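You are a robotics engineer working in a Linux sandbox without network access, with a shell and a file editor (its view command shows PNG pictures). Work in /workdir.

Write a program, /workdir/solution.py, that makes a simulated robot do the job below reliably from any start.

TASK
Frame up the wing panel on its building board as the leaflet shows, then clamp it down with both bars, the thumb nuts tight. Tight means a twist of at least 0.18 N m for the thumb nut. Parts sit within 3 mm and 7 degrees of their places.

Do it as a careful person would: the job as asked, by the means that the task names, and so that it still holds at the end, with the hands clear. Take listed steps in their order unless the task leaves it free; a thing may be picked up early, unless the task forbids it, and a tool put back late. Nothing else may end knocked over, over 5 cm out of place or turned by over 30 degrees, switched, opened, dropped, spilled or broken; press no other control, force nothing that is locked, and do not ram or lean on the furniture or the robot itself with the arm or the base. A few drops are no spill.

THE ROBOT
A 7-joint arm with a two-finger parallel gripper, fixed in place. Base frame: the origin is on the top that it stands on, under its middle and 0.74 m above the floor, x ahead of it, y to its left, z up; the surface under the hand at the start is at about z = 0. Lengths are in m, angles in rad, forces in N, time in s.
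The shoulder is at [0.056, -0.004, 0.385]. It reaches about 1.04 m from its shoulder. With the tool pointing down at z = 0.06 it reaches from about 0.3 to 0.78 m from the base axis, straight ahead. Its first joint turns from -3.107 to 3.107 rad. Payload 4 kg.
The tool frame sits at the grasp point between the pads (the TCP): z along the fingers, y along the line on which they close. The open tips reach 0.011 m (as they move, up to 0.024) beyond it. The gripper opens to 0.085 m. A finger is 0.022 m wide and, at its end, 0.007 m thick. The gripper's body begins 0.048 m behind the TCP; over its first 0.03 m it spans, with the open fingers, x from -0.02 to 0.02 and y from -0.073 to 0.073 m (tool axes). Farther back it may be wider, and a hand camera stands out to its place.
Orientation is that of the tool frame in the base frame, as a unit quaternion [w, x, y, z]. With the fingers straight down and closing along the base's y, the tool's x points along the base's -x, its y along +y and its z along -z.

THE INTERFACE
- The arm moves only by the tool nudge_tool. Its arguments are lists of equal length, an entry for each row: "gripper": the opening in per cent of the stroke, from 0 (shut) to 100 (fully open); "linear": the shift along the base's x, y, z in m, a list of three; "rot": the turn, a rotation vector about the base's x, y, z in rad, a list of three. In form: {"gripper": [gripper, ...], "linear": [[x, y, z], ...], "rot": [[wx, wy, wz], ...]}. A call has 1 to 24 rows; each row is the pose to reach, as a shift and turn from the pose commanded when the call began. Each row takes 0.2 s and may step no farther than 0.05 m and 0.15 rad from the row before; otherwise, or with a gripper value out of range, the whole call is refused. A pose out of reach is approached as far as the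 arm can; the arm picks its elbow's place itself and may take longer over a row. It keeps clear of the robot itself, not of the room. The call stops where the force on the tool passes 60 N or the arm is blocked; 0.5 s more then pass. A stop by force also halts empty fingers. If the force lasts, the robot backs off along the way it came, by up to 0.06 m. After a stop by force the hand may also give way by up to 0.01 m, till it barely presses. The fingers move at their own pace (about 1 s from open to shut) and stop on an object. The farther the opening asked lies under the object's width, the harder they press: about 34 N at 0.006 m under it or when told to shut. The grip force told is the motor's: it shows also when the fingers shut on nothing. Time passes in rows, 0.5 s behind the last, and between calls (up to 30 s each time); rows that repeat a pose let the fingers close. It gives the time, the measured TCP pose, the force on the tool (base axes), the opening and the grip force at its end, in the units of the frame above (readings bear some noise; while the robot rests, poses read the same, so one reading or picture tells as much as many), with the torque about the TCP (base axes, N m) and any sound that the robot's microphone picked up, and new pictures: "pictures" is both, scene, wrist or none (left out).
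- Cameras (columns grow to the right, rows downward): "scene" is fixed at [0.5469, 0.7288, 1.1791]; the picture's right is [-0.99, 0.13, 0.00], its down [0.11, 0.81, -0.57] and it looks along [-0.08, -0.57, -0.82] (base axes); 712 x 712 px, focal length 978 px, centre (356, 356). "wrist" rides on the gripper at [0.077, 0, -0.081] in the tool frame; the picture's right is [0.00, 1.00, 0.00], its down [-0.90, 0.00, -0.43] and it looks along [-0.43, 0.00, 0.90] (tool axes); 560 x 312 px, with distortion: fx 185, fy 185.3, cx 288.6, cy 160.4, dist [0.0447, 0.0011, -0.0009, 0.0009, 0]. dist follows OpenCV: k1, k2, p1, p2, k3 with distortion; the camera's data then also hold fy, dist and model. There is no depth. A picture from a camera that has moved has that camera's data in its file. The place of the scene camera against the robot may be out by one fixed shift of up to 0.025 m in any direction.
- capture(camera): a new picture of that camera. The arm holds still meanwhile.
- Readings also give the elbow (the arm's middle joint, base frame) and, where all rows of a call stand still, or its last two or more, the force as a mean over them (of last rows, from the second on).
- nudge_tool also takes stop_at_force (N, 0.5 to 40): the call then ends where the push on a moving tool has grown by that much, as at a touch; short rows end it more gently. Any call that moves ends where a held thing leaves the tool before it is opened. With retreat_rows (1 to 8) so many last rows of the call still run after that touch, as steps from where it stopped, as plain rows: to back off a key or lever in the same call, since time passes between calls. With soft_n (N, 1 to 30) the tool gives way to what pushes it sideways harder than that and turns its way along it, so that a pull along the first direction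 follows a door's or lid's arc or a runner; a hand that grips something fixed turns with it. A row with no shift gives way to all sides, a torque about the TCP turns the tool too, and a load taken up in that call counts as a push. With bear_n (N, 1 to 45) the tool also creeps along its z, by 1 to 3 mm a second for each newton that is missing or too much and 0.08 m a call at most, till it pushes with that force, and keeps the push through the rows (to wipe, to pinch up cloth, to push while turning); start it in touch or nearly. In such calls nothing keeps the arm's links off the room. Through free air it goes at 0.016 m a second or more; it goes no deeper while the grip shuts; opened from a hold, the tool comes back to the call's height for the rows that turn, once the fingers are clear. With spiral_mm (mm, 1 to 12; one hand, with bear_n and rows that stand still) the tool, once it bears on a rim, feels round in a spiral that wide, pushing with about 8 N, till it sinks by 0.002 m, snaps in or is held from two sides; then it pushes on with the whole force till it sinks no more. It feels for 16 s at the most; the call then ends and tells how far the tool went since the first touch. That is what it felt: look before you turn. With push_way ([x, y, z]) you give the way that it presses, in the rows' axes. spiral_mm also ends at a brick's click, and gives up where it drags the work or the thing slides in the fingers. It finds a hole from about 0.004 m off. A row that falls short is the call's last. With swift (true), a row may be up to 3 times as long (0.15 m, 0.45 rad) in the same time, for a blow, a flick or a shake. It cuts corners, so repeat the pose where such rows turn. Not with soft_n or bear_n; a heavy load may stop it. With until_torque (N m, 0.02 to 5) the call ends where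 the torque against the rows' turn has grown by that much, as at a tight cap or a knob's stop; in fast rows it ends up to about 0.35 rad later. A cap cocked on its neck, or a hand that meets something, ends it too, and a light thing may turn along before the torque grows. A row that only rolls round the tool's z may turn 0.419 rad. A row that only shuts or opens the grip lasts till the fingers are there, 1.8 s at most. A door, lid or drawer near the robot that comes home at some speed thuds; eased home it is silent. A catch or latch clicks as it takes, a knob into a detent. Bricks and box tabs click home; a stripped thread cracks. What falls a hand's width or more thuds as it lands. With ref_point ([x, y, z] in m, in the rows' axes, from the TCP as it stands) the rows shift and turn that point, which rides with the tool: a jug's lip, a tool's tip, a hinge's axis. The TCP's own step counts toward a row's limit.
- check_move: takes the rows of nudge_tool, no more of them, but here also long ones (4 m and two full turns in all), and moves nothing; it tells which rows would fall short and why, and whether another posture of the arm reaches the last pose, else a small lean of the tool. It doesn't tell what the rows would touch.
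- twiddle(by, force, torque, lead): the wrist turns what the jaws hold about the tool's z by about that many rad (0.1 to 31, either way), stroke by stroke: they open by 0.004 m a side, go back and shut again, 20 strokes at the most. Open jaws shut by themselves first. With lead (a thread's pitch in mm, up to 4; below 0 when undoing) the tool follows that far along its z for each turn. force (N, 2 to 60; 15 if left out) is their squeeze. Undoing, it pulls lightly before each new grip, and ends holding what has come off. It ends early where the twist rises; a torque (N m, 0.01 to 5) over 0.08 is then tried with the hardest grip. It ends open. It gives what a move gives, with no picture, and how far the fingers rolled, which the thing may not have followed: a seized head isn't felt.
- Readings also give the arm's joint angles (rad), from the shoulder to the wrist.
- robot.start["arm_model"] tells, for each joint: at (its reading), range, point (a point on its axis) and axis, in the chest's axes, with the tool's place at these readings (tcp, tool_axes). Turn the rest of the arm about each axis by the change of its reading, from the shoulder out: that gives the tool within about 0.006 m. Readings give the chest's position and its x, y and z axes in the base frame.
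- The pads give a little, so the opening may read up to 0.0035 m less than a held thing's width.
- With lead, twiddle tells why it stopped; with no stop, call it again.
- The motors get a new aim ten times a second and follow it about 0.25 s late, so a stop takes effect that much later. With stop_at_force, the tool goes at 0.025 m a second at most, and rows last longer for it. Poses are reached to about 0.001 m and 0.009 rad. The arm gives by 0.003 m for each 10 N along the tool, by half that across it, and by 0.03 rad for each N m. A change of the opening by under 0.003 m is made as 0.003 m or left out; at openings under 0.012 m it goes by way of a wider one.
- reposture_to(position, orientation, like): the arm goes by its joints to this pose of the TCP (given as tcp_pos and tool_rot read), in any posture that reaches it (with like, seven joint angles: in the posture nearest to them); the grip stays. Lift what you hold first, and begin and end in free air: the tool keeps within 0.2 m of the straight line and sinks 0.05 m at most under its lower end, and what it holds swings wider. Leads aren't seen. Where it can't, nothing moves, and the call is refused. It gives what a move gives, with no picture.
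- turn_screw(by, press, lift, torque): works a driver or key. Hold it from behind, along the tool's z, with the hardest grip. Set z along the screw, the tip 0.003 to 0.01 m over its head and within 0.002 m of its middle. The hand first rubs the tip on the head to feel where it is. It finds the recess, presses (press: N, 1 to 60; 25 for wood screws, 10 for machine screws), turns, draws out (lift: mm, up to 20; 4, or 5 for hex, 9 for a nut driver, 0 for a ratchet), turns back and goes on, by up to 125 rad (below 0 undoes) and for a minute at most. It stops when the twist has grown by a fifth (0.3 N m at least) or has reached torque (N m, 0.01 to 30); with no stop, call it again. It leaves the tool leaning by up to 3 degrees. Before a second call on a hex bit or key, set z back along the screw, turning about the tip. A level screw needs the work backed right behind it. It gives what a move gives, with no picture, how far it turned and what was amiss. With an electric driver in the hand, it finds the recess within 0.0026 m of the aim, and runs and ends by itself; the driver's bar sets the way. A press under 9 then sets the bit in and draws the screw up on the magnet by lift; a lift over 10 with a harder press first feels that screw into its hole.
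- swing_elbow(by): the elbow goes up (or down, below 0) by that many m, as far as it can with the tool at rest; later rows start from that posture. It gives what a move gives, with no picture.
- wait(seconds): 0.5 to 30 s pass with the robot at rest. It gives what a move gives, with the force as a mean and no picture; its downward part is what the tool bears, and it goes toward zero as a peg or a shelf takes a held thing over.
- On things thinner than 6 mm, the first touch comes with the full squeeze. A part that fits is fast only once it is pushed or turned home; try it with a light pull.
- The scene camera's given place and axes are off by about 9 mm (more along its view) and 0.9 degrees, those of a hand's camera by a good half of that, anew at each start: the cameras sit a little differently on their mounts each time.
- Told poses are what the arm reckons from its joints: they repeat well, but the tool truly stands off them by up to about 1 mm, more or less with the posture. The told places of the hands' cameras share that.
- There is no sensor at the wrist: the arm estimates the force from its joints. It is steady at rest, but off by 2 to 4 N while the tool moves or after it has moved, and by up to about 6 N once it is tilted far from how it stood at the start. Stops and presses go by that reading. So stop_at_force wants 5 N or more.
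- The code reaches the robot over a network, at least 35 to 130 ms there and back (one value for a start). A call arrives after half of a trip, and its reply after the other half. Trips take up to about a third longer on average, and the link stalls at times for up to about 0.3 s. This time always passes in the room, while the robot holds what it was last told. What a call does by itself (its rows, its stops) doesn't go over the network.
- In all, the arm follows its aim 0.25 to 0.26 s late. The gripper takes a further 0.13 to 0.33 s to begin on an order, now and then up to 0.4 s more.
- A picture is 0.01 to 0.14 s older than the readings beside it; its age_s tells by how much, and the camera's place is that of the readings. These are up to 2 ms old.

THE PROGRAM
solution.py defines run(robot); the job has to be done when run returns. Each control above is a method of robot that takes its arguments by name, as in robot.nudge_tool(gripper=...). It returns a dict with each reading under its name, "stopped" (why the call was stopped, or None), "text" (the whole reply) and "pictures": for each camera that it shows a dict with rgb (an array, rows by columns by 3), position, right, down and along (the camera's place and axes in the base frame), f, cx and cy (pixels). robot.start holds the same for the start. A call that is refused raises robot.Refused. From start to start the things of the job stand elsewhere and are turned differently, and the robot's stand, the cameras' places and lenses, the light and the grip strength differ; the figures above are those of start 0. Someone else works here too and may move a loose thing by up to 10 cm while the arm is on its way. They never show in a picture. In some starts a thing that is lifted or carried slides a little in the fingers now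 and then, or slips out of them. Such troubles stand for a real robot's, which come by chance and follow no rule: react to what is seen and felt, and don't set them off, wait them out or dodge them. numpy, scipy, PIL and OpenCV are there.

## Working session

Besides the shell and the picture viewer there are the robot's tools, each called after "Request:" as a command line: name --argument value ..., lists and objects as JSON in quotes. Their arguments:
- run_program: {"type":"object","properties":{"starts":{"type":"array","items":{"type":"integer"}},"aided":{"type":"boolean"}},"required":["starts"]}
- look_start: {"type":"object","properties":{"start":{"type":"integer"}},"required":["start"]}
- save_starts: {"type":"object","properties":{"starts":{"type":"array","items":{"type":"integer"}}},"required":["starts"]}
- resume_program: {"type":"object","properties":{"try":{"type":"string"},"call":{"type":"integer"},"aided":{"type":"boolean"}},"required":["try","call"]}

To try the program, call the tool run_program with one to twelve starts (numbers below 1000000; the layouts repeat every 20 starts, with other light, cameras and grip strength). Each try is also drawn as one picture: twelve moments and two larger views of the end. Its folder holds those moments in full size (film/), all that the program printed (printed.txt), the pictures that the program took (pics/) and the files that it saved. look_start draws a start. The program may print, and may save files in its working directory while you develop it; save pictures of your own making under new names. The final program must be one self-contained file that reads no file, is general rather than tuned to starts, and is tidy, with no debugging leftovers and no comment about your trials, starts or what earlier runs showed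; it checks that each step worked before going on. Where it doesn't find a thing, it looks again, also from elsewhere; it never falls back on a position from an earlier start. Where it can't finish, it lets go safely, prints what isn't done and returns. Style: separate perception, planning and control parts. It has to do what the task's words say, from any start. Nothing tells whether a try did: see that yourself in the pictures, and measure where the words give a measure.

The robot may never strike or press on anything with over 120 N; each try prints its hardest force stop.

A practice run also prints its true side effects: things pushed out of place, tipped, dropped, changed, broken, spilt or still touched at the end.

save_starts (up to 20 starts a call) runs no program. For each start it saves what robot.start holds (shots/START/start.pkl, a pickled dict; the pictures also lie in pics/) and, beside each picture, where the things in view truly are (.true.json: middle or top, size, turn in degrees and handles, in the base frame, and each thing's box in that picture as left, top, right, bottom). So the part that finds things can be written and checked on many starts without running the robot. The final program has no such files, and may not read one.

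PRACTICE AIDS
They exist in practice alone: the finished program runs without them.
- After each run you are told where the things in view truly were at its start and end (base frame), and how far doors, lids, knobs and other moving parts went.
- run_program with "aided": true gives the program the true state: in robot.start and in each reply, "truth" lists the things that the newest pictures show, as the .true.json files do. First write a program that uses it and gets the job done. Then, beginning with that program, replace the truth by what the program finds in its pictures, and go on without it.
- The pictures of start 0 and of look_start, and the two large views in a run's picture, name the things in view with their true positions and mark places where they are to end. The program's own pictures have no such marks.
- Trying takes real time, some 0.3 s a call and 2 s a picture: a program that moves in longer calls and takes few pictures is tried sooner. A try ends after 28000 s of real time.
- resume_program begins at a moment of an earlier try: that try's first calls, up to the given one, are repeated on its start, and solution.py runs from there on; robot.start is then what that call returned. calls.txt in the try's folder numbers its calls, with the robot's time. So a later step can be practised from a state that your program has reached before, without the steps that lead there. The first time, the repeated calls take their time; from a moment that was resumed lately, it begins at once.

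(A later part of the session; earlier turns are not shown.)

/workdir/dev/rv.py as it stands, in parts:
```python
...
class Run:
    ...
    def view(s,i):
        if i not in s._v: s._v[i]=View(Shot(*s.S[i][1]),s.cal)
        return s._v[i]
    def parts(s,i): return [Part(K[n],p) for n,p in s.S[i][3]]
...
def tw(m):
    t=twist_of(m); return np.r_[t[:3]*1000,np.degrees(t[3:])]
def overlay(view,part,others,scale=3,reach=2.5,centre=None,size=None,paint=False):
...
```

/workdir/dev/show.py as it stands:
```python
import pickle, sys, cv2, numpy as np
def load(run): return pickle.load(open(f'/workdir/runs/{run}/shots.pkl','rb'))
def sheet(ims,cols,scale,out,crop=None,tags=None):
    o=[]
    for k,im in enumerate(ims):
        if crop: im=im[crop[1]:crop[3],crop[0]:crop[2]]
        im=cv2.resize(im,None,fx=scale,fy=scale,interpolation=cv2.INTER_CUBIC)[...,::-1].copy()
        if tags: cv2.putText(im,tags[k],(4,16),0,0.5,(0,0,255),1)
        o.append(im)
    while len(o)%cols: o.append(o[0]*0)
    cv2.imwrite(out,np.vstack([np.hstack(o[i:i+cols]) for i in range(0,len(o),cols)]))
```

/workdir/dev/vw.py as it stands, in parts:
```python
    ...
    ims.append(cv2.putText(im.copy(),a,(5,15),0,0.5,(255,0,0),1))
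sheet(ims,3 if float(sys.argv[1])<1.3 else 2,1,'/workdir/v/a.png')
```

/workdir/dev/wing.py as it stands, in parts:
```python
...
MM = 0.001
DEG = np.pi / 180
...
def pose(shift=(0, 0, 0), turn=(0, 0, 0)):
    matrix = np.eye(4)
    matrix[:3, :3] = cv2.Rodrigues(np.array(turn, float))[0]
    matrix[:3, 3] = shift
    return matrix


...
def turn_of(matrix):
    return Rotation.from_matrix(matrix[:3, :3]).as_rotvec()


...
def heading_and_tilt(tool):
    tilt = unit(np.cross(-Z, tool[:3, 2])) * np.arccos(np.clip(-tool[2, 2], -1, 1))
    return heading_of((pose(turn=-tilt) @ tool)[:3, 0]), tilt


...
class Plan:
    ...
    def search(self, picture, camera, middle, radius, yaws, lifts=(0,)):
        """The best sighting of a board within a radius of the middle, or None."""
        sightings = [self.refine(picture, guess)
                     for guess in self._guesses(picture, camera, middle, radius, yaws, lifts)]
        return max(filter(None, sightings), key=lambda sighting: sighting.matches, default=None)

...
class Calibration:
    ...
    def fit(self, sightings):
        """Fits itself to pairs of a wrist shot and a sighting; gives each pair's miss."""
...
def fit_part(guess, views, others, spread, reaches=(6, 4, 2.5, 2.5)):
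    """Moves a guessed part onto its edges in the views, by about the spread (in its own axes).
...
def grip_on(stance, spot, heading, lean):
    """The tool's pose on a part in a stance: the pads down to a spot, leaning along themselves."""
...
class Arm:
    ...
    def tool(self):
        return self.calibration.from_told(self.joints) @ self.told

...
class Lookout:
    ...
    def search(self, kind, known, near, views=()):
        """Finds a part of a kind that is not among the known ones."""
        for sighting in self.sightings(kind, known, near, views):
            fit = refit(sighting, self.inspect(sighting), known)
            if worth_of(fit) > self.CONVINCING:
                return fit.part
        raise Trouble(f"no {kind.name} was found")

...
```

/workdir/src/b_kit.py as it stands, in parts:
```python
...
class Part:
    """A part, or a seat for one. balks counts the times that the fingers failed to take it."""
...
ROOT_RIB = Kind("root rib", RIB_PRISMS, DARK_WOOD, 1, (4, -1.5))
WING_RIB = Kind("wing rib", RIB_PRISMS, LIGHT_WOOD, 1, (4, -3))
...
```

```bash
cd /workdir; cat src/f_lookout.py src/g_builder.py
```

```text
class Lookout:
    """Takes the camera round, and keeps track of where the parts are."""

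    # Looks at the empty board: where along it, the camera's side, and its tilt to that side.
    BOARD_LOOKS = [(-0.1, 180, 0), (0.03, 180, -22), (0.03, 180, 22), (0.1, 135, 0), (0.1, 90, 0),
                   (0, 90, 20), (-0.1, 90, 0), (-0.1, 45, 0), (-0.03, 0, 22), (-0.03, 0, -15),
                   (0.1, 0, 0)]
    # Looks at the table all round the board: where, and the camera's side.
    TABLE_LOOKS = [(0.24, 0.05, 90), (0.33, 0.05, 90), (0.36, -0.03, 0), (0.44, 0.05, 90),
                   (0.44, 0.21, 90), (0.39, 0.32, 0), (0.33, 0.33, 90), (0.32, 0.21, 90),
                   (0.19, 0.21, 90), (0.05, 0.21, 90), (-0.09, 0.21, 90), (-0.22, 0.2, 90),
                   (-0.34, 0.18, 90), (-0.34, 0.05, 90), (-0.24, 0.05, 90)]
    NEAR_SIDE_LOOKS = [(x, -0.08, 90) for x in (-0.5, -0.3, -0.1, 0.1, 0.3, 0.5)]
    TABLE_AREA, SEARCH_AREA = ((0.04, 0.14), (0.52, 0.3)), ((0, 0.07), (0.68, 0.37))
    # The room left to the leaflet until it has been seen: the line of its foot, and its end.
    LEAFLET_ROOM = 0.28, 0.27
    HEIGHTS = np.arange(6, 27, 4) * MM
    ANY_HEIGHTS = np.arange(2, 59, 4) * MM
    CONVINCING = 0.65

    def __init__(self, arm):
        self.arm, self.plan = arm, Plan()
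        self.parts, self.table_views = [], []

    def view(self, camera="wrist"):
        return View(self.arm.shoot(camera), self.arm.calibration)

    def others(self, part):
        return [other for other in self.parts if other is not part]

    def shots_of(self, looks):
        """A shot for each target, heading, tilt and distance that the arm can get to."""
        for target, heading, tilt, distance in looks:
            goal = self.arm.space.viewpoint(np.array(target), heading, np.array(tilt), distance)
            if goal is not None:
                self.arm.lift_elbow()
                with contextlib.suppress(FellShort):
                    self.arm.travel(goal)
                yield self.arm.shoot()

    def views_of(self, looks):
        return [View(shot, self.arm.calibration) for shot in self.shots_of(looks)]

    @staticmethod
    def looks_down(spots, turn=0, distance=0.21):
        return [((x, y, 0), (side + turn) * DEG, 0 * Z, distance) for x, y, side in spots]

    def nook_looks(self):
        """Looks at the table beyond the leaflet's end."""
        foot, end = self.arm.space.leaflet
        return [(end + x, foot + 0.08, side) for x, side in ((0.09, 90), (0.1, 0), (0.2, 45))]

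    def find_board(self):
        """Finds the board roughly, in either camera; gives the scene camera's shot and sighting."""
        arm, yaws = self.arm, np.arange(0, 360, 4) * DEG
        for camera in ("scene", "wrist", "scene", "wrist"):
            shot = arm.shoot(camera)
            seen = self.plan.search(shot.picture, told_camera(shot.picture), (0.35, 0), 0.45, yaws)
            if seen:
                board = told_camera(shot.picture) @ inv(seen.camera)
                return pose((*board[:2, 3], 0), heading_of(board[:3, 0]) * Z)
        raise Trouble("the building board was not found")

    def calibrate(self):
        """Finds the board and the cameras' true places; gives the shots that were taken."""
        arm = self.arm
        calibration = arm.calibration = Calibration(arm.chain, self.find_board())
        arm.space = Workspace(arm.chain, calibration.board, self.LEAFLET_ROOM)
        looks = [((0, 0, 0), 90 * DEG, 0 * Z, 0.33)] + [
            ((x, 0.01, 0), side * DEG, tilt * DEG * direction((side + 90) * DEG), 0.2)
            for x, side, tilt in self.BOARD_LOOKS]
        shots, sightings = [], []
        for shot in self.shots_of(looks):
            shots.append(shot)
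            sightings += self.sight_board(shot, 0.03 if sightings else 0.09)
            if sightings:
                calibration.fit(sightings)
                arm.space = Workspace(arm.chain, calibration.board, self.LEAFLET_ROOM)
        if len(sightings) < 6:
            raise Trouble("the building board was not seen well enough")
        for shot in self.shots_of(self.looks_down(self.TABLE_LOOKS)):
            shots.append(shot)
            sightings += self.sight_board(shot, 0.015)
        misses = calibration.fit(sightings)
        calibration.fit([pair for pair, miss in zip(sightings, misses) if miss < 3 * MM])
        calibration.white["wrist"] = self.plan.paper_colour(sightings)
        shot = arm.shoot("scene")
        camera = inv(calibration.board) @ told_camera(shot.picture)
        seen = self.plan.search(shot.picture, camera, (0, 0), 0.08, np.array([-4, 0, 4]) * DEG)
        if seen:
            calibration.scene_camera = seen.camera
            calibration.white["scene"] = self.plan.paper_colour([(shot, seen)])
        return shots

    def sight_board(self, shot, radius):
        seen = self.plan.search(shot.picture, self.arm.calibration.camera(shot), (0, 0), radius,
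                                np.array([-4, 0, 4]) * DEG, (-0.01, 0, 0.01))
        return [(shot, seen)] if seen else []

    def survey(self):
        """Finds the board, the leaflet and the parts."""
        arm = self.arm
        views = self.table_views = [View(shot, arm.calibration) for shot in self.calibrate()]
        leaflet = find_leaflet(views, self.LEAFLET_ROOM[0] - 0.03) or self.LEAFLET_ROOM
        arm.space = Workspace(arm.chain, arm.calibration.board, leaflet)
        kinds = list(dict.fromkeys(seat.kind for seat in SEATS))
        self.parts = self.on_table(find_parts(kinds, views, [], *self.TABLE_AREA, self.HEIGHTS))
        if len(self.parts) < len(SEATS):
            views += self.views_of(self.looks_down(self.nook_looks()))
            self.parts = self.on_table(find_parts(kinds, views, [], *self.TABLE_AREA, self.HEIGHTS))
        for part in self.parts:
            part.pose = rest_fit(part, best_views(part, views, 9), self.others(part), 2 * MM).part.pose

    def sightings(self, kind, known, near, views):
        """What looks like parts of a kind, other than the known ones: near a spot, then all over."""
        def found_in(middle, half_size):
            return self.on_table(find_parts([kind], views, known, middle, half_size,
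                                            self.ANY_HEIGHTS, rolls=ROLLS, sway=SWAY))

        views = list(views)
        for radius in (0.05, 0.13):
            spots = [near + radius * direction(angle * DEG) for angle in (0, 90, 180, 270)]
            views += self.views_of(self.looks_down((x, y, 90) for x, y, _ in spots))
            yield from found_in(near[:2], (0.34, 0.26))
        for turn, distance in ((0, 0.21), (45, 0.26)):
            spots = self.nook_looks() + self.TABLE_LOOKS + self.NEAR_SIDE_LOOKS
            views += self.views_of(self.looks_down(spots, turn, distance))
            yield from found_in(*self.SEARCH_AREA)

    def search(self, kind, known, near, views=()):
        """Finds a part of a kind that is not among the known ones."""
        for sighting in self.sightings(kind, known, near, views):
            fit = refit(sighting, self.inspect(sighting), known)
            if worth_of(fit) > self.CONVINCING:
                return fit.part
        raise Trouble(f"no {kind.name} was found")

    def on_table(self, parts):
        return [part for part in parts if self.arm.space.is_on_table(part.middle)]

    def inspect(self, part):
        """Views of a part from both sides, at both ends if it is long."""
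        kind = part.kind
        along = unit(part.pose[:3, kind.along] * (1, 1, 0))
        along *= np.sign(along @ self.arm.tool[:3, 0]) or 1
        reach = kind.length / 2 - 0.02
        looks = [(reach, 1), (reach, -1), (-reach, -1), (-reach, 1)] if reach > 0.1 else [(0, 1), (0, -1)]
        return self.views_of((part.middle + shift * along + side * 0.09 * np.cross(Z, along),
                              heading_of(along), 0 * Z, 0.17) for shift, side in looks)

    def locate(self, part, views=()):
        """Finds out where a part is now, by looking where it should be, and then further afield."""
        views, others = [*views, *self.inspect(part)], self.others(part)
        fit = refit(part, views, others)
        if worth_of(fit) > self.CONVINCING:
            part.pose = fit.part.pose
        else:
            part.pose = self.search(part.kind, others, part.middle, views).pose

    def clearing(self, part):
        """A bare spot on the table where a part can be laid."""
        for spot in self.arm.space.clearings(part.kind, self.others(part)):
            if is_bare(self.table_views, spot, (part.kind.length / 2 + 15 * MM, 35 * MM)):
                return spot
        raise Trouble(f"there is no room to lay the {part.kind.name} down")


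class Builder:
    """Puts the parts in their seats, one by one."""

    HOVER = 24 * MM
    ATTEMPTS = 14
    # Where to aim, across and along a part, each time that it does not go in.
    PROBES = np.array([(0, 0), (0, 1.5), (0, -1.5), (1, 0), (-1, 0), (0, 0), (1.5, 1), (-1.5, -1),
                       (-1.5, 1), (1.5, -1), (0, 3), (0, -3)]) * MM
    TIP_DROP = 6.5 * MM
    THREAD, PITCH, TORQUE = 6.5 * MM, 1.0, 0.3

    def __init__(self, robot):
        self.arm = Arm(robot)
        self.lookout = Lookout(self.arm)
        self.seated = []

    def build(self, seats):
        for seat in seats:
            self.install(seat)

    def choose(self, seat):
        """The loose part of the seat's kind that comes first: on the frame, upright, or near."""
        lookout = self.lookout
        loose = [p for p in lookout.parts if p.kind is seat.kind and p not in self.seated]
        if not loose:
            loose = [lookout.search(seat.kind, lookout.parts, seat.middle)]
            lookout.parts += loose
        return min(loose, key=lambda part: (not floor_under(part.middle), part.pose[2, 2] < 0.9,
                                            norm(part.middle - seat.middle)))

    def install(self, seat):
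        probes = itertools.cycle(self.PROBES)
        put_in = {TIP_BLOCK: self.set_tip, NUT: self.screw_on}.get(seat.kind, self.slot_in)
        for _ in range(self.ATTEMPTS):
            part = self.choose(seat)
            try:
                try:
                    put_in(part, seat, probes)
                except NoGrasp:
                    self.rearrange(part)
            except Dropped:
                self.withdraw(self.arm.opening)
            self.lookout.locate(part, [self.lookout.view()])
            if misfit(part, seat) < 1:
                part.pose = seat.pose
                self.seated.append(part)
                return
        raise Trouble(f"the {seat.kind.name} would not go home")

    def withdraw(self, opening):
        """Opens the fingers and lifts them clear."""
        self.arm.set_opening(opening)
        self.arm.rise_to(Workspace.TRAVEL_HEIGHT)

    def pick(self, part, stance, goals):
        """Takes up a part so that it can go to one of the goals; gives the grip and that goal."""
        arm, lookout, kind = self.arm, self.lookout, part.kind
        grasp, goal = arm.space.grasp(part, stance, lookout.others(part), goals)
        arm.lift_elbow()
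        arm.opening = grasp.opening
        arm.travel(grasp.pick @ pose(-0.03 * Z))
        spread = np.r_[[2 * MM] * 2, 0.3 * MM, [0.2 * DEG] * 2, 2 * MM / max(kind.length, 0.1)]
        spread[kind.along] /= 1 if kind.length < 0.2 else 20
        spread = np.abs(spread.reshape(2, 3) @ stance.turn[:3, :3].T).ravel()
        fit = fit_part(part, [lookout.view()], lookout.others(part), spread)
        if fit.support < 0.5 or fit.matches < 10:
            raise Dropped("it is not where it was")
        pick = fit.part.pose @ inv(part.pose) @ grasp.pick
        part.pose = fit.part.pose
        part.balks += 1
        arm.settle_at(pick @ pose(-0.02 * Z))
        if arm.touch(pick) > 2 * MM:
            raise Dropped("the fingers met something on the way")
        arm.set_opening(0)
        if not max(stance.width - 4.5 * MM, 0.3 * MM) < arm.width < stance.width + 2 * MM:
            arm.opening = grasp.opening
            raise Dropped("the fingers did not shut on it")
        part.balks = 0
        slip = apply(inv(pick), arm.tool[:3, 3])
        return grasp.grip @ pose((slip[0], 0, slip[2])), goal

    def held(self, part, grip):
        """The grip, with any slide or turn between the pads that the camera shows."""
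        arm, kind = self.arm, part.kind
        view, others = self.lookout.view(), self.lookout.others(part)
        spread = np.r_[0.1 * MM + 3 * MM * kind.axis, [0.02 * DEG] * 3]
        if kind is NUT:
            spread[kind.across] = 3 * MM
        if kind is TIP_BLOCK:
            spread[[kind.across, 5]] = 0.4 * MM, 1.5 * DEG
        fits = [fit_part(Part(kind, arm.tool @ inv(grip) @ pose(slide * kind.axis)), [view], others,
                         spread, (9, 5, 2.5)) for slide in (0, -5 * MM, 5 * MM)]
        fit = max(fits, key=lambda fit: worth_of(fit) + 0.03 * (fit is fits[0]))
        return inv(fit.part.pose) @ arm.tool if fit.matches >= 10 else grip

    @contextlib.contextmanager
    def holding(self, part, goals, aside=0.0):
        """Takes a part to just over one of the goals; gives the tool's pose for that goal.

        A short part is first looked at in the fingers, so far aside along the span that it shows
        against a plain ground. When the block ends, the part is let go.
        """
        arm, kind = self.arm, part.kind
        grip, goal = self.pick(part, kind.upright, goals)
        try:
            if kind.length < 0.2:
                arm.travel(pose(aside * X + 45 * MM * Z) @ goal @ grip, Part(kind, inv(grip)))
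                grip = self.held(part, grip)
            else:
                arm.travel(raised(goal @ grip, self.HOVER), Part(kind, inv(grip)))
            if arm.width < 0.3 * MM:
                raise Dropped("the fingers are empty")
            yield goal @ grip
        finally:
            part.pose = arm.tool @ inv(grip)
        self.withdraw(kind.width + 7 * MM)
        if misfit(part, Part(kind, goal)) < 1.5:
            part.pose = goal

    def lower(self, tool, probes, depth=0.0, perch=5.5 * MM):
        """Lowers the held part, trying here and there while it perches; tells whether it sank."""
        arm = self.arm
        along = direction(heading_and_tilt(tool)[0])
        for across_by, along_by in itertools.islice(probes, 5):
            aim = pose(across_by * np.cross(Z, along) + along_by * along) @ tool
            arm.rise_to(aim[2, 3] + self.HOVER - MM, step=8 * MM)
            arm.settle_at(raised(aim, self.HOVER))
            arm.touch(raised(aim, -depth), 12)
            if arm.tool[2, 3] < aim[2, 3] + perch:
                return True
        return False

    def slot_in(self, part, seat, probes):
        """Lowers a strip, a rib or a bar into its slots or over its posts.

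        Outside the combs it is not pressed, for that would lever the spars out.
        """
        depth = 2 * MM if POST_STATIONS[0] <= round(seat.middle[0] / MM) <= POST_STATIONS[1] else 0
        goals = [seat.pose @ twin for twin in part.kind.symmetries]
        with self.holding(part, goals, -10 * MM * np.sign(seat.middle[0])) as tool:
            self.lower(tool, probes, depth)

    def set_tip(self, part, seat, probes):
        """Starts the tip block on the spars' tabs, as low as the last rib lets the finger go."""
        with self.holding(part, [raised(seat.pose, self.TIP_DROP)], 60 * MM) as tool:
            self.lower(tool, [next(probes) / 2])
        part.pose = seat.pose

    def screw_on(self, part, seat, probes):
        """Slips a nut over its stud, down to where the thread takes, and tightens it."""
        start = raised(seat.pose, self.THREAD)
        if norm((part.middle - seat.middle)[:2]) > 3 * MM or part.middle[2] > start[2, 3] + 3 * MM:
            goals = [start @ pose(turn=angle * Z) for angle in np.arange(0, 360, 30) * DEG]
            with self.holding(part, goals, -10 * MM * np.sign(seat.middle[0])) as tool:
                self.lower(tool, probes, perch=4 * MM)
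        if self.tighten(seat):
            part.pose = seat.pose

    def tighten(self, seat):
        """Turns a nut down until the torque is there twice running; tells whether it got there."""
        arm, opening = self.arm, NUT.width + 9 * MM
        heading = heading_of(seat.middle - arm.space.shoulder)
        tool = seat.pose @ grip_on(NUT.upright, 0 * Z, heading, 0)
        arm.opening = opening
        arm.travel(raised(tool, self.HOVER))
        stops = []
        while stops[-2:] != [True, True] and len(stops) < 8 and arm.width > NUT.width / 2:
            arm.settle_at(tool)
            stops.append(arm.twiddle(by=15, lead=self.PITCH, torque=self.TORQUE,
                                     force=40 if any(stops) else 15))
        self.withdraw(opening)
        return stops[-2:] == [True, True]

    def rearrange(self, part):
        """Brings a part that has fallen badly a step nearer to standing upright in the open."""
        kind, stance = part.kind, part.stance
        level = pose(self.lookout.clearing(part) + stance.height / 2 * Z)
        goals = [level @ pose(turn=(kind.along * np.pi / 2 + yaw) * Z) @ inv(stance.turn)
                 for yaw in (0, np.pi)]
        try:
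            grip, goal = self.pick(part, stance, goals)
        except NoGrasp:
            self.drag(part)
            return
        arm, tool = self.arm, goal @ grip
        off_balance = abs((grip[:3, 3] - stance.hold) @ kind.axis)
        try:
            if stance is not kind.upright and off_balance < 5 * MM and tool[2, 2] < -0.99:
                side = 1 if grip[2, 1] > 0 else -1
                self.topple(Part(kind, inv(grip)), stance, side)
                turned = pose(turn=np.pi / 2 * unit(np.cross(side * tool[:3, 1], Z))) @ goal
                goal = moved_to(turned, np.r_[goal[:2, 3], stance.width / 2])
            arm.travel(raised(tool, self.HOVER), Part(kind, inv(grip)))
            arm.touch(raised(tool, -2 * MM), 6)
        finally:
            part.pose = arm.tool @ inv(grip)
        part.pose = goal
        for opening in (part.stance.width + 9 * MM, 0):
            arm.set_opening(opening)
        self.withdraw(part.stance.width + 12 * MM)

    def topple(self, load, stance, upper_side):
        """Turns the held part a quarter over, by letting it tip on the lower pad of a raised hand."""
        arm = self.arm
        slope = max(np.arctan2(stance.height, stance.width) + 9 * DEG, 20 * DEG)
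        down, sloping = arm.space.ramp(upper_side, slope)
        arm.travel(down, load)
        arm.travel(sloping)
        for opening in (max(np.hypot(stance.width, stance.height) + 5 * MM, 14 * MM), 0):
            arm.set_opening(opening)
        arm.travel(down)
        if arm.width < 0.3 * MM:
            raise Dropped("it slid off the pad")

    def drag(self, part):
        """Slides a part sideways under the fingertips, to where there is room to take it."""
        arm = self.arm
        tool, shift = arm.space.drag(part, self.lookout.others(part))
        arm.opening = 0.0
        arm.travel(raised(tool, self.HOVER))
        arm.touch(raised(tool, -3 * MM), 6)
        arm.follow([pose(shift) @ arm.tool], step=3 * MM, bear_n=6)
        part.pose = pose(shift) @ part.pose
        self.withdraw(12 * MM)
```

```bash
cd /workdir/dev; cat m2.py; echo ------; cat d1.py; echo -----; cat d3.py; echo -----; cat rv.py; echo ------; cat t39.py; echo -----; cat ev.py; cat st.sh; cat mk.sh build.sh; ls ../runs | tail -60
```

```text
# ---------------- dev ----------------
import re, pickle, os, sys, time, traceback
def _f(x): return '%.1f'%x
np.set_printoptions(formatter={'float':_f},linewidth=200)
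LOG=open('log.txt','w'); SHOTS=[]; STATE={}
def say(*a):
    with np.printoptions(formatter={'float':_f},linewidth=200): print(*a,file=LOG,flush=True)
NAMES={'trailing edge':'trailing edge strip','leading edge':'leading edge strip','tip block':'wing tip block'}
def truth_of(part,reading):
    t=reading.get('truth')
    if not t: return None
    t=t['things'] if isinstance(t,dict) else t
    TB=STATE['TB']; L=[(apply(inv(TB),x['centre']),x['yaw']-np.degrees(heading_of(TB[:3,0])),x['tilt']) for x in t if x['name']==NAMES.get(part.kind.name,part.kind.name)]
    return min(L,key=lambda x:norm(x[0]-part.middle)) if L else None
def vs(part,at=None):
    at=part.pose if at is None else at
    t=truth_of(Part(part.kind,at),STATE.get('cap',{}))
    if t is None or part.kind in(BAR,NUT) and 0: return ''
    return 'true-est [%.1f %.1f %.1f] yaw %.1f tilt %.1f'%(*(t[0]-at[:3,3])*1000,(t[1]-np.degrees(heading_of(at[:3,0]))+90)%180-90,t[2])
def tw(m): 
    t=twist_of(m); return np.r_[t[:3]*1000,np.degrees(t[3:])]
def wrap(cls,name,after):
    f=getattr(cls,name) if cls else globals()[name]
    def g(*a,**k):
        r=f(*a,**k); after(r,*a,**k); return r
    setattr(cls,name,g) if cls else globals().__setitem__(name,g)
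def brief(r): return ' | '.join(l for l in r['text'].split(chr(10)) if not re.match('(time_s|tool_rot|joint|elbow|chest|grasp_f|truth|truly)',l))[:600]
class Spy:
    def __init__(s,r): s.r=r; s.start=r.start; s.Refused=r.Refused; s.n=0
    def __getattr__(s,n):
        def f(**k):
            r=getattr(s.r,n)(**k); s.n+=1; STATE['n']=s.n
            if n=='capture': STATE['cap']=r
            elif r['stopped'] and 'stop_at_force' not in k or n in('twiddle','reposture_to'): say('   !',n,r['stopped'],brief(r) if n=='twiddle' else '')
            return r
        return f
def spy(B):
    def shot(r,*a,**k): SHOTS.append((STATE.get('tag'),tuple(r),STATE['cap'].get('truth'),[(p.kind.name,p.pose) for p in B.lookout.parts]))
    wrap(Arm,'shoot',shot)
    def fitted(r,guess,views,*a,**k):
        who=sys._getframe(2).f_code.co_name
        if who not in('survey','identify','<listcomp>','rest_fit','best_guess','refit','held') and sys._getframe(3).f_code.co_name!='survey': say('   fit',who,'#%d'%(len(SHOTS)-1),'%.2f %d'%(r.support,r.matches),tw(inv(guess.pose)@r.part.pose),vs(r.part))
    def fitted2(r,g): say('   fit locate','#%d'%(len(SHOTS)-1),'%.2f %d'%(r.support,r.matches),tw(r.part.pose),'stance',[s is r.part.stance for s in g.kind.stances].index(True),vs(r.part))
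    wrap(None,'fit_part',fitted); wrap(None,'refit',lambda r,g,*a: (fitted2(r,g)))
    wrap(Arm,'touch',lambda r,a,goal,*x,**k: say('   touch',(a.tool-goal)[:3,3]*1000,np.array(a.reading['force']),'stop' if a.reading['stopped'] else '','call',STATE['n']))
    wrap(Arm,'settle_at',lambda r,a,goal: say('   settled',tw(pose(-goal[:3,3])@a.tool@inv(goal)@pose(goal[:3,3]))))
    wrap(Workspace,'grasp',lambda r,s,p,*a,**k: say('   grasp',p.middle*1000,None if r[0] is None else np.r_[r[0].grip[:3,3]*1000,np.degrees(heading_and_tilt(r[0].pick)[0]),np.degrees(heading_and_tilt(r[0].pick)[1][:2]),r[0].opening*1000]))
    wrap(None,'misfit',lambda r,p,s: sys._getframe(2).f_code.co_name=='holding' or say('   misfit %.1f x'%(r*3),tw(inv(s.pose)@p.pose),'| seat',vs(p,s.pose)))
    wrap(Lookout,'search',lambda r,*a: say('   SEARCH',tw(r.pose)))
    wrap(Arm,'set_opening',lambda r,a,o: o==0 and say('   shut %.1f'%(a.width*1000)))
    wrap(Lookout,'clearing',lambda r,*a: say('   CLEARING',r*1000))
    wrap(Workspace,'drag',lambda r,*a: say('   DRAG',r[0][:3,3]*1000,r[1]*1000))
    wrap(Arm,'travel',lambda r,a,g,*x: g[2,3]>0.24 and g[2,2]>0 and (say('   ramp joints',np.degrees(a.joints),'t',a.reading['time_s'])))
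    wrap(Builder,'held',lambda r,b,p,g: say('   held #%d'%(len(SHOTS)-1),tw(g@inv(r)),vs(p,b.arm.tool@inv(r))))
    wrap(Builder,'topple',lambda r,*a: say('   TOPPLED'))
    ini=Dropped.__init__
    def dropped(s,*a): ini(s,*a); say('   DROPPED',*a,'call',STATE.get('n'))
    Dropped.__init__=dropped
    f=Builder.install
    def install(s,seat):
        i=SEATS.index(seat); STATE['tag']=i; dump(B,'state%d.pkl'%i); say(i,seat.kind.name,'call',STATE.get('n'),'t',s.arm.reading['time_s']); f(s,seat)
    Builder.install=install
def dump(B,name):
    c=B.arm.calibration
    pickle.dump(dict(cal={k:v for k,v in c.__dict__.items() if k!='chain'},leaflet=B.arm.space.leaflet,parts=[(p.kind.name,p.pose,p in B.seated) for p in B.lookout.parts],aim=B.arm.aim,opening=B.arm.opening,start={k:v for k,v in STATE['start'].items() if k not in('pictures','truth')},TB=STATE['TB'],n=STATE.get('n')),open(name,'wb'))
def restore(B,name):
    d=pickle.load(open(name,'rb')); K={s.kind.name:s.kind for s in SEATS}; a=B.arm
    a.chain=Chain(d['start']); a.calibration=Calibration(a.chain,None); a.calibration.__dict__.update(d['cal']); a.space=Workspace(a.chain,a.calibration.board,d['leaflet'])
    a.aim,a.opening=d['aim'],d['opening']; STATE.update(TB=d['TB'],start=d['start'])
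    B.arm.opening=round(B.arm.width,3)
    for n,p,s in d['parts']:
        B.lookout.parts.append(Part(K[n],p)); B.seated+=[B.lookout.parts[-1]]*s
    S=pickle.load(open(os.path.dirname(name)+'/shots.pkl','rb'))
    S=[s for s in S if s[0] is None]; SHOTS.extend(S)
    B.lookout.table_views=[View(Shot(*s[1]),a.calibration) for s in S if s[1][0]=='wrist'][:27]
def run(robot):
    robot=Spy(robot); B=Builder(robot); spy(B); STATE['start']=robot.start; first=0
    try:
        num=int(re.search(r'start(\d+)',os.getcwd()).group(1))
        if RESUME: run_,name,first=RESUME[num]; restore(B,'/workdir/runs/%s_start%d/state%s.pkl'%(run_,num,name))
        else:
            B.lookout.survey(); sys.path.insert(0,'/workdir/dev'); import cal
            STATE['TB']=cal.Wof(num%20)@pose([0.0042,-0.1731,0]) if robot.start.get('truth') else B.arm.calibration.board
            say('found',len(B.lookout.parts),'leaflet',np.array(B.arm.space.leaflet)*1000,'board',tw(inv(STATE['TB'])@B.arm.calibration.board))
        DEV(B,first)
    except Exception as e:
        say(''.join(traceback.format_tb(e.__traceback__)[-4:]),repr(e)); print('FAILED at',STATE.get('tag'),repr(e))
    finally:
        pickle.dump(SHOTS,open('shots.pkl','wb'))
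        if B.arm.space: STATE.setdefault('TB',np.eye(4)); dump(B,'stateend.pkl')
------
RESUME=None
def DEV(B,first): B.build(SEATS[first:])
-----
RESUME=None
def sabotage(B,p):
    rng=np.random.default_rng(int(re.search(r'(\d+)_start(\d+)',os.getcwd()).group(1))*1000+int(re.search(r'start(\d+)',os.getcwd()).group(1)))
    f=Arm.travel; done=set()
    def travel(a,goal,load=None):
        if load is not None and STATE['tag'] not in done:
            done.add(STATE['tag'])
            if rng.random()<p[load.kind.name]:
                route=a.space.route(a.tool,goal,a.opening,a.joints[-1],load)
                k=int(rng.integers(2,len(route)-1)); say('   SABOTAGE',k,'of',len(route),route[k][:3,3]*1000)
                if k>2: a.follow(route[:k-2])
                a.opening=load.kind.width+0.012; a.follow(route[k-2:k+1]); raise Dropped('sabotage')
        f(a,goal,load)
    Arm.travel=travel
def DEV(B,first):
    sabotage(B,{'main spar':.35,'rear spar':.35,'trailing edge':.35,'root rib':.2,'wing rib':.12,'leading edge':.5,'top stringer':.5,'tip block':.4,'bar':.25,'thumb nut':.3})
    for seat in SEATS[first:]:
        try: B.install(seat)
        except (Trouble,B.arm.robot.Refused) as e:
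            say(''.join(traceback.format_tb(e.__traceback__)[-3:]),'GAVEUP',repr(e)); print('GAVE UP',STATE['tag'],repr(e)); dump(B,'statefail%d.pkl'%STATE['tag'])
            if STATE['tag']<3: return
            B.withdraw(0.04)
-----
# load a run of the real program
import pickle,cv2,numpy as np,os
from wing import *
from show import sheet
np.set_printoptions(precision=2,suppress=True,linewidth=200)
K={s.kind.name:s.kind for s in SEATS}
class Run:
    def __init__(s,name):
        s.name=name; d=s.state=pickle.load(open(f'/workdir/runs/{name}/stateend.pkl','rb'))
        s.chain=Chain(d['start']); s.cal=Calibration(s.chain,None); s.cal.__dict__.update(d['cal']); s.TB=d['TB']
        s.S=pickle.load(open(f'/workdir/runs/{name}/shots.pkl','rb')); s._v={}
        s.space=Workspace(s.chain,s.cal.board,d['leaflet'])
    def view(s,i):
        if i not in s._v: s._v[i]=View(Shot(*s.S[i][1]),s.cal)
        return s._v[i]
    def parts(s,i): return [Part(K[n],p) for n,p in s.S[i][3]]
    def truth(s,i):
        t=s.S[i][2]; t=t['things'] if isinstance(t,dict) else t
        return [(x['name'],apply(inv(s.TB),x['centre'])*1000,x['yaw']-np.degrees(heading_of(s.TB[:3,0])),x['tilt']) for x in t]
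def tw(m):
    t=twist_of(m); return np.r_[t[:3]*1000,np.degrees(t[3:])]
def overlay(view,part,others,scale=3,reach=2.5,centre=None,size=None,paint=False):
    im=view.picture['rgb']
    if paint: im=np.dstack([np.clip(view.paints[part.kind.paint]*600+60,0,255).astype(np.uint8)]*3)
    im=cv2.resize(im,None,fx=scale,fy=scale,interpolation=cv2.INTER_CUBIC).copy()
    o=Outline(view,part,Surroundings(others,part.kind.paint))
    if len(o.points):
        pl,sh,_=o.measure(part.pose,reach); px=view.project(apply(part.pose,o.points))[0]
        out=unit(view.project(apply(part.pose,o.points+0.2*MM*o.outward))[0]-px)
        for p,d,s_,n in zip(px,pl,sh,out):
            a=((p+0.5)*scale-0.5); b=((p+d*n+0.5)*scale-0.5)
            cv2.circle(im,tuple(np.int32(a*8)),10,(0,200,0) if s_ else (255,0,255),-1,cv2.LINE_AA,3)
            if s_: cv2.line(im,tuple(np.int32(a*8)),tuple(np.int32(b*8)),(255,0,0),1,cv2.LINE_AA,3)
    if centre is not None:
        c=(view.project(np.array(centre))[0]*scale).astype(int); w,h=size
        im=cv2.copyMakeBorder(im,h,h,w,w,0)[np.clip(c[1],0,im.shape[0])+h//2:,np.clip(c[0],0,im.shape[1])+w//2:][:h,:w]
    return im
------
from rv import *
import re
NM={'tip block':'wing tip block'}
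for n in (1,2,3,9,14,17,18):
    R=Run('019_start%d'%n); L=open('/workdir/runs/%s/log.txt'%R.name).read().split('\n')
    step=None
    for l in L:
        m=re.match(r'(\d+) \w',l)
        if m: step=int(m.group(1))
        m=re.search(r'fit held #(\d+)',l)
        if m and step==15:
            i=int(m.group(1)); P=R.parts(i); v=R.view(i); p=max(P,key=lambda q:q.middle[2]*(q.kind is TIP_BLOCK)); others=[q for q in P if q is not p]
            # nominal in-hand pose
            grip=grip_on(TIP_BLOCK.upright,TIP_BLOCK.upright.hold,np.pi/2,0)
            g=p
            if norm(p.middle-v.tool[:3,3])>0.05:
                lean=np.arctan2(v.tool[1,2],-v.tool[2,2]); 
                g=Part(TIP_BLOCK,v.tool@inv(grip_on(TIP_BLOCK.upright,TIP_BLOCK.upright.hold,np.pi/2,round(np.degrees(lean)/2.5)*2.5*DEG)))
            t=[x for x in R.truth(i) if x[0]=='wing tip block'][0]
            out=[]
            for sp in ([.1*MM,3*MM,.1*MM,.02*DEG,.02*DEG,.02*DEG],[.5*MM,3*MM,.1*MM,.02*DEG,.02*DEG,1.5*DEG],[.5*MM,3*MM,.5*MM,.5*DEG,1*DEG,1.5*DEG]):
                fs=[fit_part(Part(g.kind,g.pose@pose(s*MM*Y)),[v],others,np.array(sp),(9,5,2.5)) for s in (0,-5,5)]
                f=max(fs,key=lambda f:f.support)
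                out.append('%.2f d[%4.1f %4.1f %4.1f] y%4.1f (fit y%4.1f)'%(f.support,*(t[1]-f.part.middle*1000),t[2]-np.degrees(heading_of(f.part.pose[:3,0])),tw(inv(g.pose)@f.part.pose)[5]))
            print(n,i,' | '.join(out))
-----
import sys,re,glob
# one line for each step with a drop: what happened
for d in sorted(glob.glob('/workdir/runs/%s_start*'%sys.argv[1]),key=lambda s:int(s.split('start')[1])):
    if len(sys.argv)>2 and d.split('start')[1] not in sys.argv[2:]: continue
    L=open(d+'/log.txt').read().split('\n'); steps=[]
    for l in L:
        if re.match(r'\d+ \w',l): steps.append([l])
        elif steps: steps[-1].append(l)
    print('==',d.split('/')[-1],L[0][:8]); bad=0
    for s in steps:
        code=''
        for l in s:
            for k,c in (('SABOTAGE','S'),('left the tool','!'),('DROPPED it is not','?'),('DROPPED the fingers met','m'),('DROPPED the fingers did','w'),('DROPPED the fingers are','e'),('DROPPED it slid','x'),('SEARCH','s'),('DRAG','D'),('TOPPLED','T'),('CLEARING','c'),('passed its limit','F'),('   grasp','g'),('   touch','.'),('GAVEUP','#')):
                if k in l: code+=c
        if not re.fullmatch(r'g\.\.',code): print('  ',' '.join(s[0].split()[:-2]),code[:110])
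        if '#' in code: break
#!/bin/bash
# st.sh run step : the log of one step
awk -v s="$2" '/^[0-9]+ [a-z]/{on=($1==s)} on' /workdir/runs/$1/log.txt | grep -v "settled\|^  File\|^    \+[a-z~^]\|^Trace" | sed 's/tcp_pos.*| torque/torque/; s/| stopped.*//; s/true-est/T-E/' | cut -c1-${3:-150}
#!/bin/bash
# usage: mk.sh devfile
cd /workdir/dev; bash build.sh; cat wing.py m2.py $1 > ../solution.py; python -m py_compile ../solution.py
#!/bin/bash
cat /workdir/src/[a-z]_*.py > /workdir/dev/wing.py
011_start14
011_start15
011_start16
011_start17
011_start7
011_start8
011_start9
012_start0
012_start7
013_start0
013_start13
013_start15
013_start17
013_start18
013_start2
013_start8
013_start9
014_start0
014_start9
015_start0
015_start13
015_start2
015_start7
016_start0
016_start13
016_start2
016_start7
017_start13
018_start0
018_start1
018_start10
018_start14
018_start17
018_start18
018_start2
018_start3
018_start4
018_start9
019_start0
019_start1
019_start14
019_start17
019_start18
019_start2
019_start3
019_start9
020_start9
021_start9
022_start10
022_start11
022_start12
022_start13
022_start15
022_start16
022_start19
022_start4
022_start5
022_start6
022_start7
022_start8
```

View /workdir/start0/pics/000_scene.png

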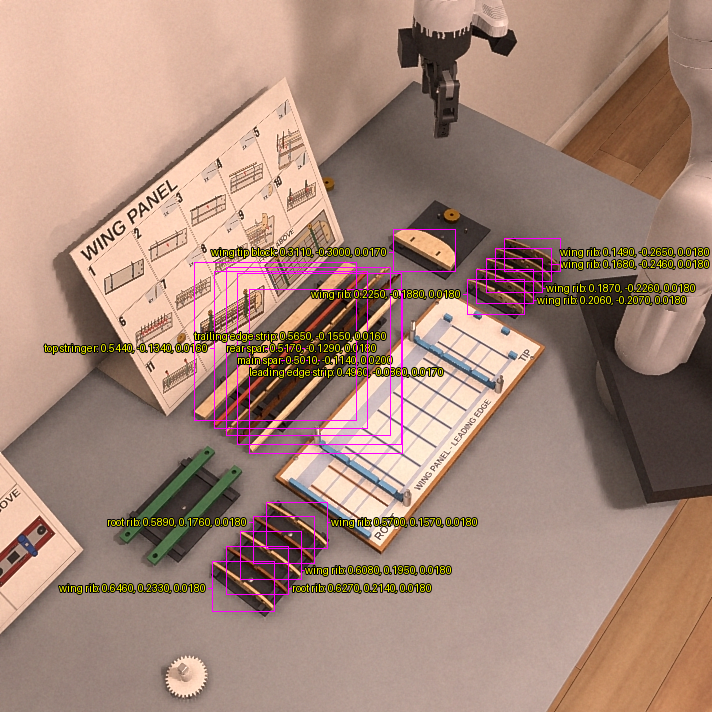

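```bash
cd /workdir/dev; bash build.sh; cat > t40.py <<'E'
# in-hand fits of ribs: variants against truth
from rv import *
import re,sys,glob
rows=[]
for d in sorted(glob.glob('/workdir/runs/022_start*')):
    R=Run(d.split('/')[-1]); L=open(d+'/log.txt').read().split('\n')
    step=None; grip=None
    for l in L:
        m=re.match(r'(\d+) \w',l)
        if m: step=int(m.group(1))
        m=re.search(r'held #(\d+) \[(.*?)\] true-est \[(.*?)\] yaw (\S+) tilt (\S+)',l)
        if m and 3<=step<=12:
            i=int(m.group(1)); fit=np.array(m.group(2).split(),float); te=np.array(m.group(3).split(),float)
            print(R.name,step,i,'fit y %.1f'%fit[1],'T-E',te,'yaw',m.group(4),'tilt',m.group(5))
E
python t40.py
```

```text
022_start11 3 92 fit y -0.1 T-E [-0.1  0.4  1. ] yaw -0.3 tilt 0.0
022_start11 5 170 fit y 0.6 T-E [0.  0.3 0. ] yaw -0.0 tilt 0.0
022_start11 6 237 fit y 1.1 T-E [-0.4  0.3  0.5] yaw -0.3 tilt 0.0
022_start11 7 242 fit y 1.3 T-E [-0.2  0.7  0. ] yaw -0.0 tilt 1.0
022_start12 3 62 fit y -0.4 T-E [ 0.5  1.3 -0.2] yaw -0.2 tilt 0.0
022_start12 3 67 fit y -1.3 T-E [0.1 0.8 1.8] yaw -0.2 tilt 1.0
022_start12 3 72 fit y -1.1 T-E [1.  0.8 0.3] yaw 0.0 tilt 1.0
022_start12 6 193 fit y -0.8 T-E [1.  0.6 0.4] yaw 0.1 tilt 0.0
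022_start12 7 198 fit y 1.2 T-E [ 0.5  0.5 -1. ] yaw -0.1 tilt 0.0
022_start12 8 203 fit y 0.8 T-E [ 0.4 -0.1 -0.2] yaw 0.6 tilt 1.0
022_start12 9 208 fit y 1.8 T-E [ 1.   0.  -0.9] yaw 0.0 tilt 0.0
022_start12 10 213 fit y 1.4 T-E [ 0.5  0.1 -0.1] yaw -0.2 tilt 0.0
022_start12 11 228 fit y 0.7 T-E [ 1.3  0.4 -0.2] yaw -0.2 tilt 0.0
022_start12 12 233 fit y 1.0 T-E [0.2 0.5 0.5] yaw 0.1 tilt 0.0
022_start15 3 62 fit y -0.1 T-E [-0.5  0.9 -0.1] yaw 0.1 tilt 0.0
022_start15 4 67 fit y -0.6 T-E [-0.6  0.6  0.3] yaw 0.3 tilt 0.0
022_start15 5 72 fit y 1.2 T-E [-0.5  0.5 -0.4] yaw 0.3 tilt 0.0
022_start15 6 77 fit y 1.5 T-E [-0.1  0.4 -0.3] yaw 0.1 tilt 0.0
022_start15 7 82 fit y 0.5 T-E [-0.5  0.1  0.5] yaw 0.0 tilt 0.0
022_start15 8 87 fit y 0.4 T-E [-0.4  0.4 -0.1] yaw -0.1 tilt 0.0
022_start15 9 92 fit y 1.6 T-E [-0.6  0.5 -0.5] yaw 0.1 tilt 0.0
022_start15 10 97 fit y 1.2 T-E [-0.1  0.4 -0.6] yaw 0.2 tilt 0.0
022_start15 11 112 fit y 0.6 T-E [-0.5  0.6  0.2] yaw -0.1 tilt 1.0
022_start15 12 117 fit y 0.1 T-E [-0.8  0.4  0.1] yaw -0.1 tilt 0.0
022_start16 3 48 fit y -0.4 T-E [-0.2  1.1  0.1] yaw -0.2 tilt 1.0
022_start16 4 53 fit y -0.5 T-E [-0.7  0.5  0.3] yaw -0.1 tilt 0.0
022_start16 5 58 fit y 0.3 T-E [-0.7  0.6  0.4] yaw -0.1 tilt 0.0
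022_start16 6 63 fit y 1.3 T-E [-0.2 -0.3 -0.9] yaw -0.1 tilt 0.0
022_start16 7 68 fit y 0.9 T-E [-0.4  0.1 -0.3] yaw 0.1 tilt 0.0
022_start16 8 73 fit y 0.9 T-E [ 0.1 -0.3 -0.6] yaw -0.2 tilt 0.0
022_start16 9 88 fit y 1.0 T-E [-0.4 -0.6 -0.4] yaw -0.0 tilt 0.0
022_start16 10 93 fit y 0.1 T-E [-0.1  0.6 -0.6] yaw 0.2 tilt 0.0
022_start16 10 98 fit y -3.3 T-E [-0.3  2.5  0.2] yaw 0.1 tilt 1.0
022_start16 11 103 fit y 1.2 T-E [-0.8 -0.9 -3.1] yaw -0.2 tilt 1.0
022_start16 12 108 fit y -2.5 T-E [-0.6  2.9  0.3] yaw 0.1 tilt 0.0
022_start19 3 58 fit y -0.8 T-E [-0.6  0.6  0.7] yaw 0.3 tilt 0.0
022_start4 3 78 fit y -0.1 T-E [-0.6  0.4  0. ] yaw -0.2 tilt 0.0
022_start4 4 83 fit y -0.1 T-E [-0.1  0.6  0.2] yaw -0.0 tilt 0.0
022_start4 5 88 fit y 1.0 T-E [-0.5  0.2  0.1] yaw 0.1 tilt 0.0
022_start4 6 93 fit y 1.1 T-E [-0.5 -0.1 -0. ] yaw 0.1 tilt 0.0
022_start7 3 48 fit y -0.1 T-E [0.4 0.6 0.1] yaw -0.0 tilt 0.0
022_start7 4 53 fit y 0.1 T-E [ 0.2 -0.2 -0.6] yaw -0.2 tilt 0.0
022_start7 5 58 fit y 0.4 T-E [0.1 0.9 0.1] yaw -0.1 tilt 0.0
022_start7 6 63 fit y 1.0 T-E [-0.3 -0.2 -1.1] yaw 0.1 tilt 0.0
022_start7 7 68 fit y 1.1 T-E [-0.1  0.9 -0.2] yaw 0.4 tilt 0.0
022_start7 8 73 fit y 0.9 T-E [ 0.3 -0.1  0.4] yaw 0.3 tilt 0.0
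022_start7 9 78 fit y 0.1 T-E [ 0.2  0.7 -0.1] yaw -0.3 tilt 1.0
022_start7 10 83 fit y 0.6 T-E [ 0.2 -0.2 -0.1] yaw -0.3 tilt 0.0
022_start7 11 88 fit y 1.0 T-E [-0.1 -0.9  0.3] yaw -0.0 tilt 1.0
022_start7 12 93 fit y 0.9 T-E [-0.1 -0.9  0.5] yaw 0.2 tilt 0.0
```

```bash
cd /workdir/dev; cat show.py; cat > t41.py <<'E'
from rv import *
import sys
ims=[]
for a in sys.argv[1:]:
    n,i=a.split(':'); R=Run(n.replace('_','_start')); i=int(i); v=R.view(i); P=R.parts(i)
    kind=WING_RIB
    lean=np.arctan2(v.tool[1,2],-v.tool[2,2]); h=heading_and_tilt(v.tool)[0]
    best=None
    for hh in (np.pi/2,-np.pi/2):
      for lean in np.arange(-50,51,2.5):
        g=v.tool@inv(grip_on(kind.upright,kind.upright.hold,hh,lean*DEG))
        e=norm(turn_of(g))
        if best is None or e<best[0]: best=(e,g,hh,lean)
    g=Part(kind,best[1]); print(a,np.degrees(best[0]),best[2:],g.middle*1000)
    others=[q for q in P if not(q.kind in (WING_RIB,ROOT_RIB) and 0)]
    ims.append(overlay(v,g,others,scale=2,reach=5))
    spread = np.r_[0.1 * MM + 3 * MM * kind.axis, [0.02 * DEG] * 3]
    for s in (0,-5,5):
        f=fit_part(Part(kind,g.pose@pose(s*MM*Y)),[v],others,spread,(9,5,2.5)); print('  ',s,'%.2f %d'%(f.support,f.matches),tw(inv(g.pose)@f.part.pose))
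sheet(ims,2) if 0 else cv2.imwrite('/workdir/v/a.png',np.vstack([np.hstack([im[150:,200:920] for im in ims[k:k+2]]) for k in range(0,len(ims),2)])[...,::-1])
E
python t41.py 022_16:98 022_16:108 022_16:103 022_16:93
```

```text
import pickle, sys, cv2, numpy as np
def load(run): return pickle.load(open(f'/workdir/runs/{run}/shots.pkl','rb'))
def sheet(ims,cols,scale,out,crop=None,tags=None):
    o=[]
    for k,im in enumerate(ims):
        if crop: im=im[crop[1]:crop[3],crop[0]:crop[2]]
        im=cv2.resize(im,None,fx=scale,fy=scale,interpolation=cv2.INTER_CUBIC)[...,::-1].copy()
        if tags: cv2.putText(im,tags[k],(4,16),0,0.5,(0,0,255),1)
        o.append(im)
    while len(o)%cols: o.append(o[0]*0)
    cv2.imwrite(out,np.vstack([np.hstack(o[i:i+cols]) for i in range(0,len(o),cols)]))
022_16:98 0.38630930670925157 (1.5707963267948966, np.float64(-12.5)) [69.17  0.02 72.87]
   0 1.00 18 [-0.07 -2.01  0.01 -0.    0.    0.  ]
   -5 1.00 18 [-0.08 -3.32  0.    0.    0.    0.  ]
   5 0.84 16 [-0.05  2.82  0.    0.    0.    0.  ]
022_16:108 0.3491585118510598 (1.5707963267948966, np.float64(-10.0)) [145.43  -0.07  71.44]
   0 1.00 15 [ 0.01 -3.12  0.01 -0.   -0.   -0.  ]
   -5 0.94 16 [ 0.01 -3.7  -0.    0.   -0.   -0.  ]
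   5 0.89 17 [ 0.03  0.57  0.    0.   -0.   -0.  ]
022_16:103 0.44034861911111306 (1.5707963267948966, np.float64(-10.0)) [106.58  -0.28  71.77]
   0 0.90 19 [ 0.01  1.1  -0.    0.   -0.   -0.  ]
   -5 0.89 17 [ 0.    1.01 -0.01  0.   -0.   -0.  ]
   5 0.95 18 [ 0.    1.14 -0.    0.   -0.   -0.  ]
022_16:93 0.4325924096873945 (1.5707963267948966, np.float64(-7.5)) [67.99  0.84 72.38]
   0 0.95 20 [-0.05 -0.49  0.01 -0.    0.    0.  ]
   -5 0.95 20 [-0.05 -0.56  0.01 -0.    0.    0.  ]
   5 0.95 20 [-0.05 -0.4   0.01 -0.    0.    0.  ]
```

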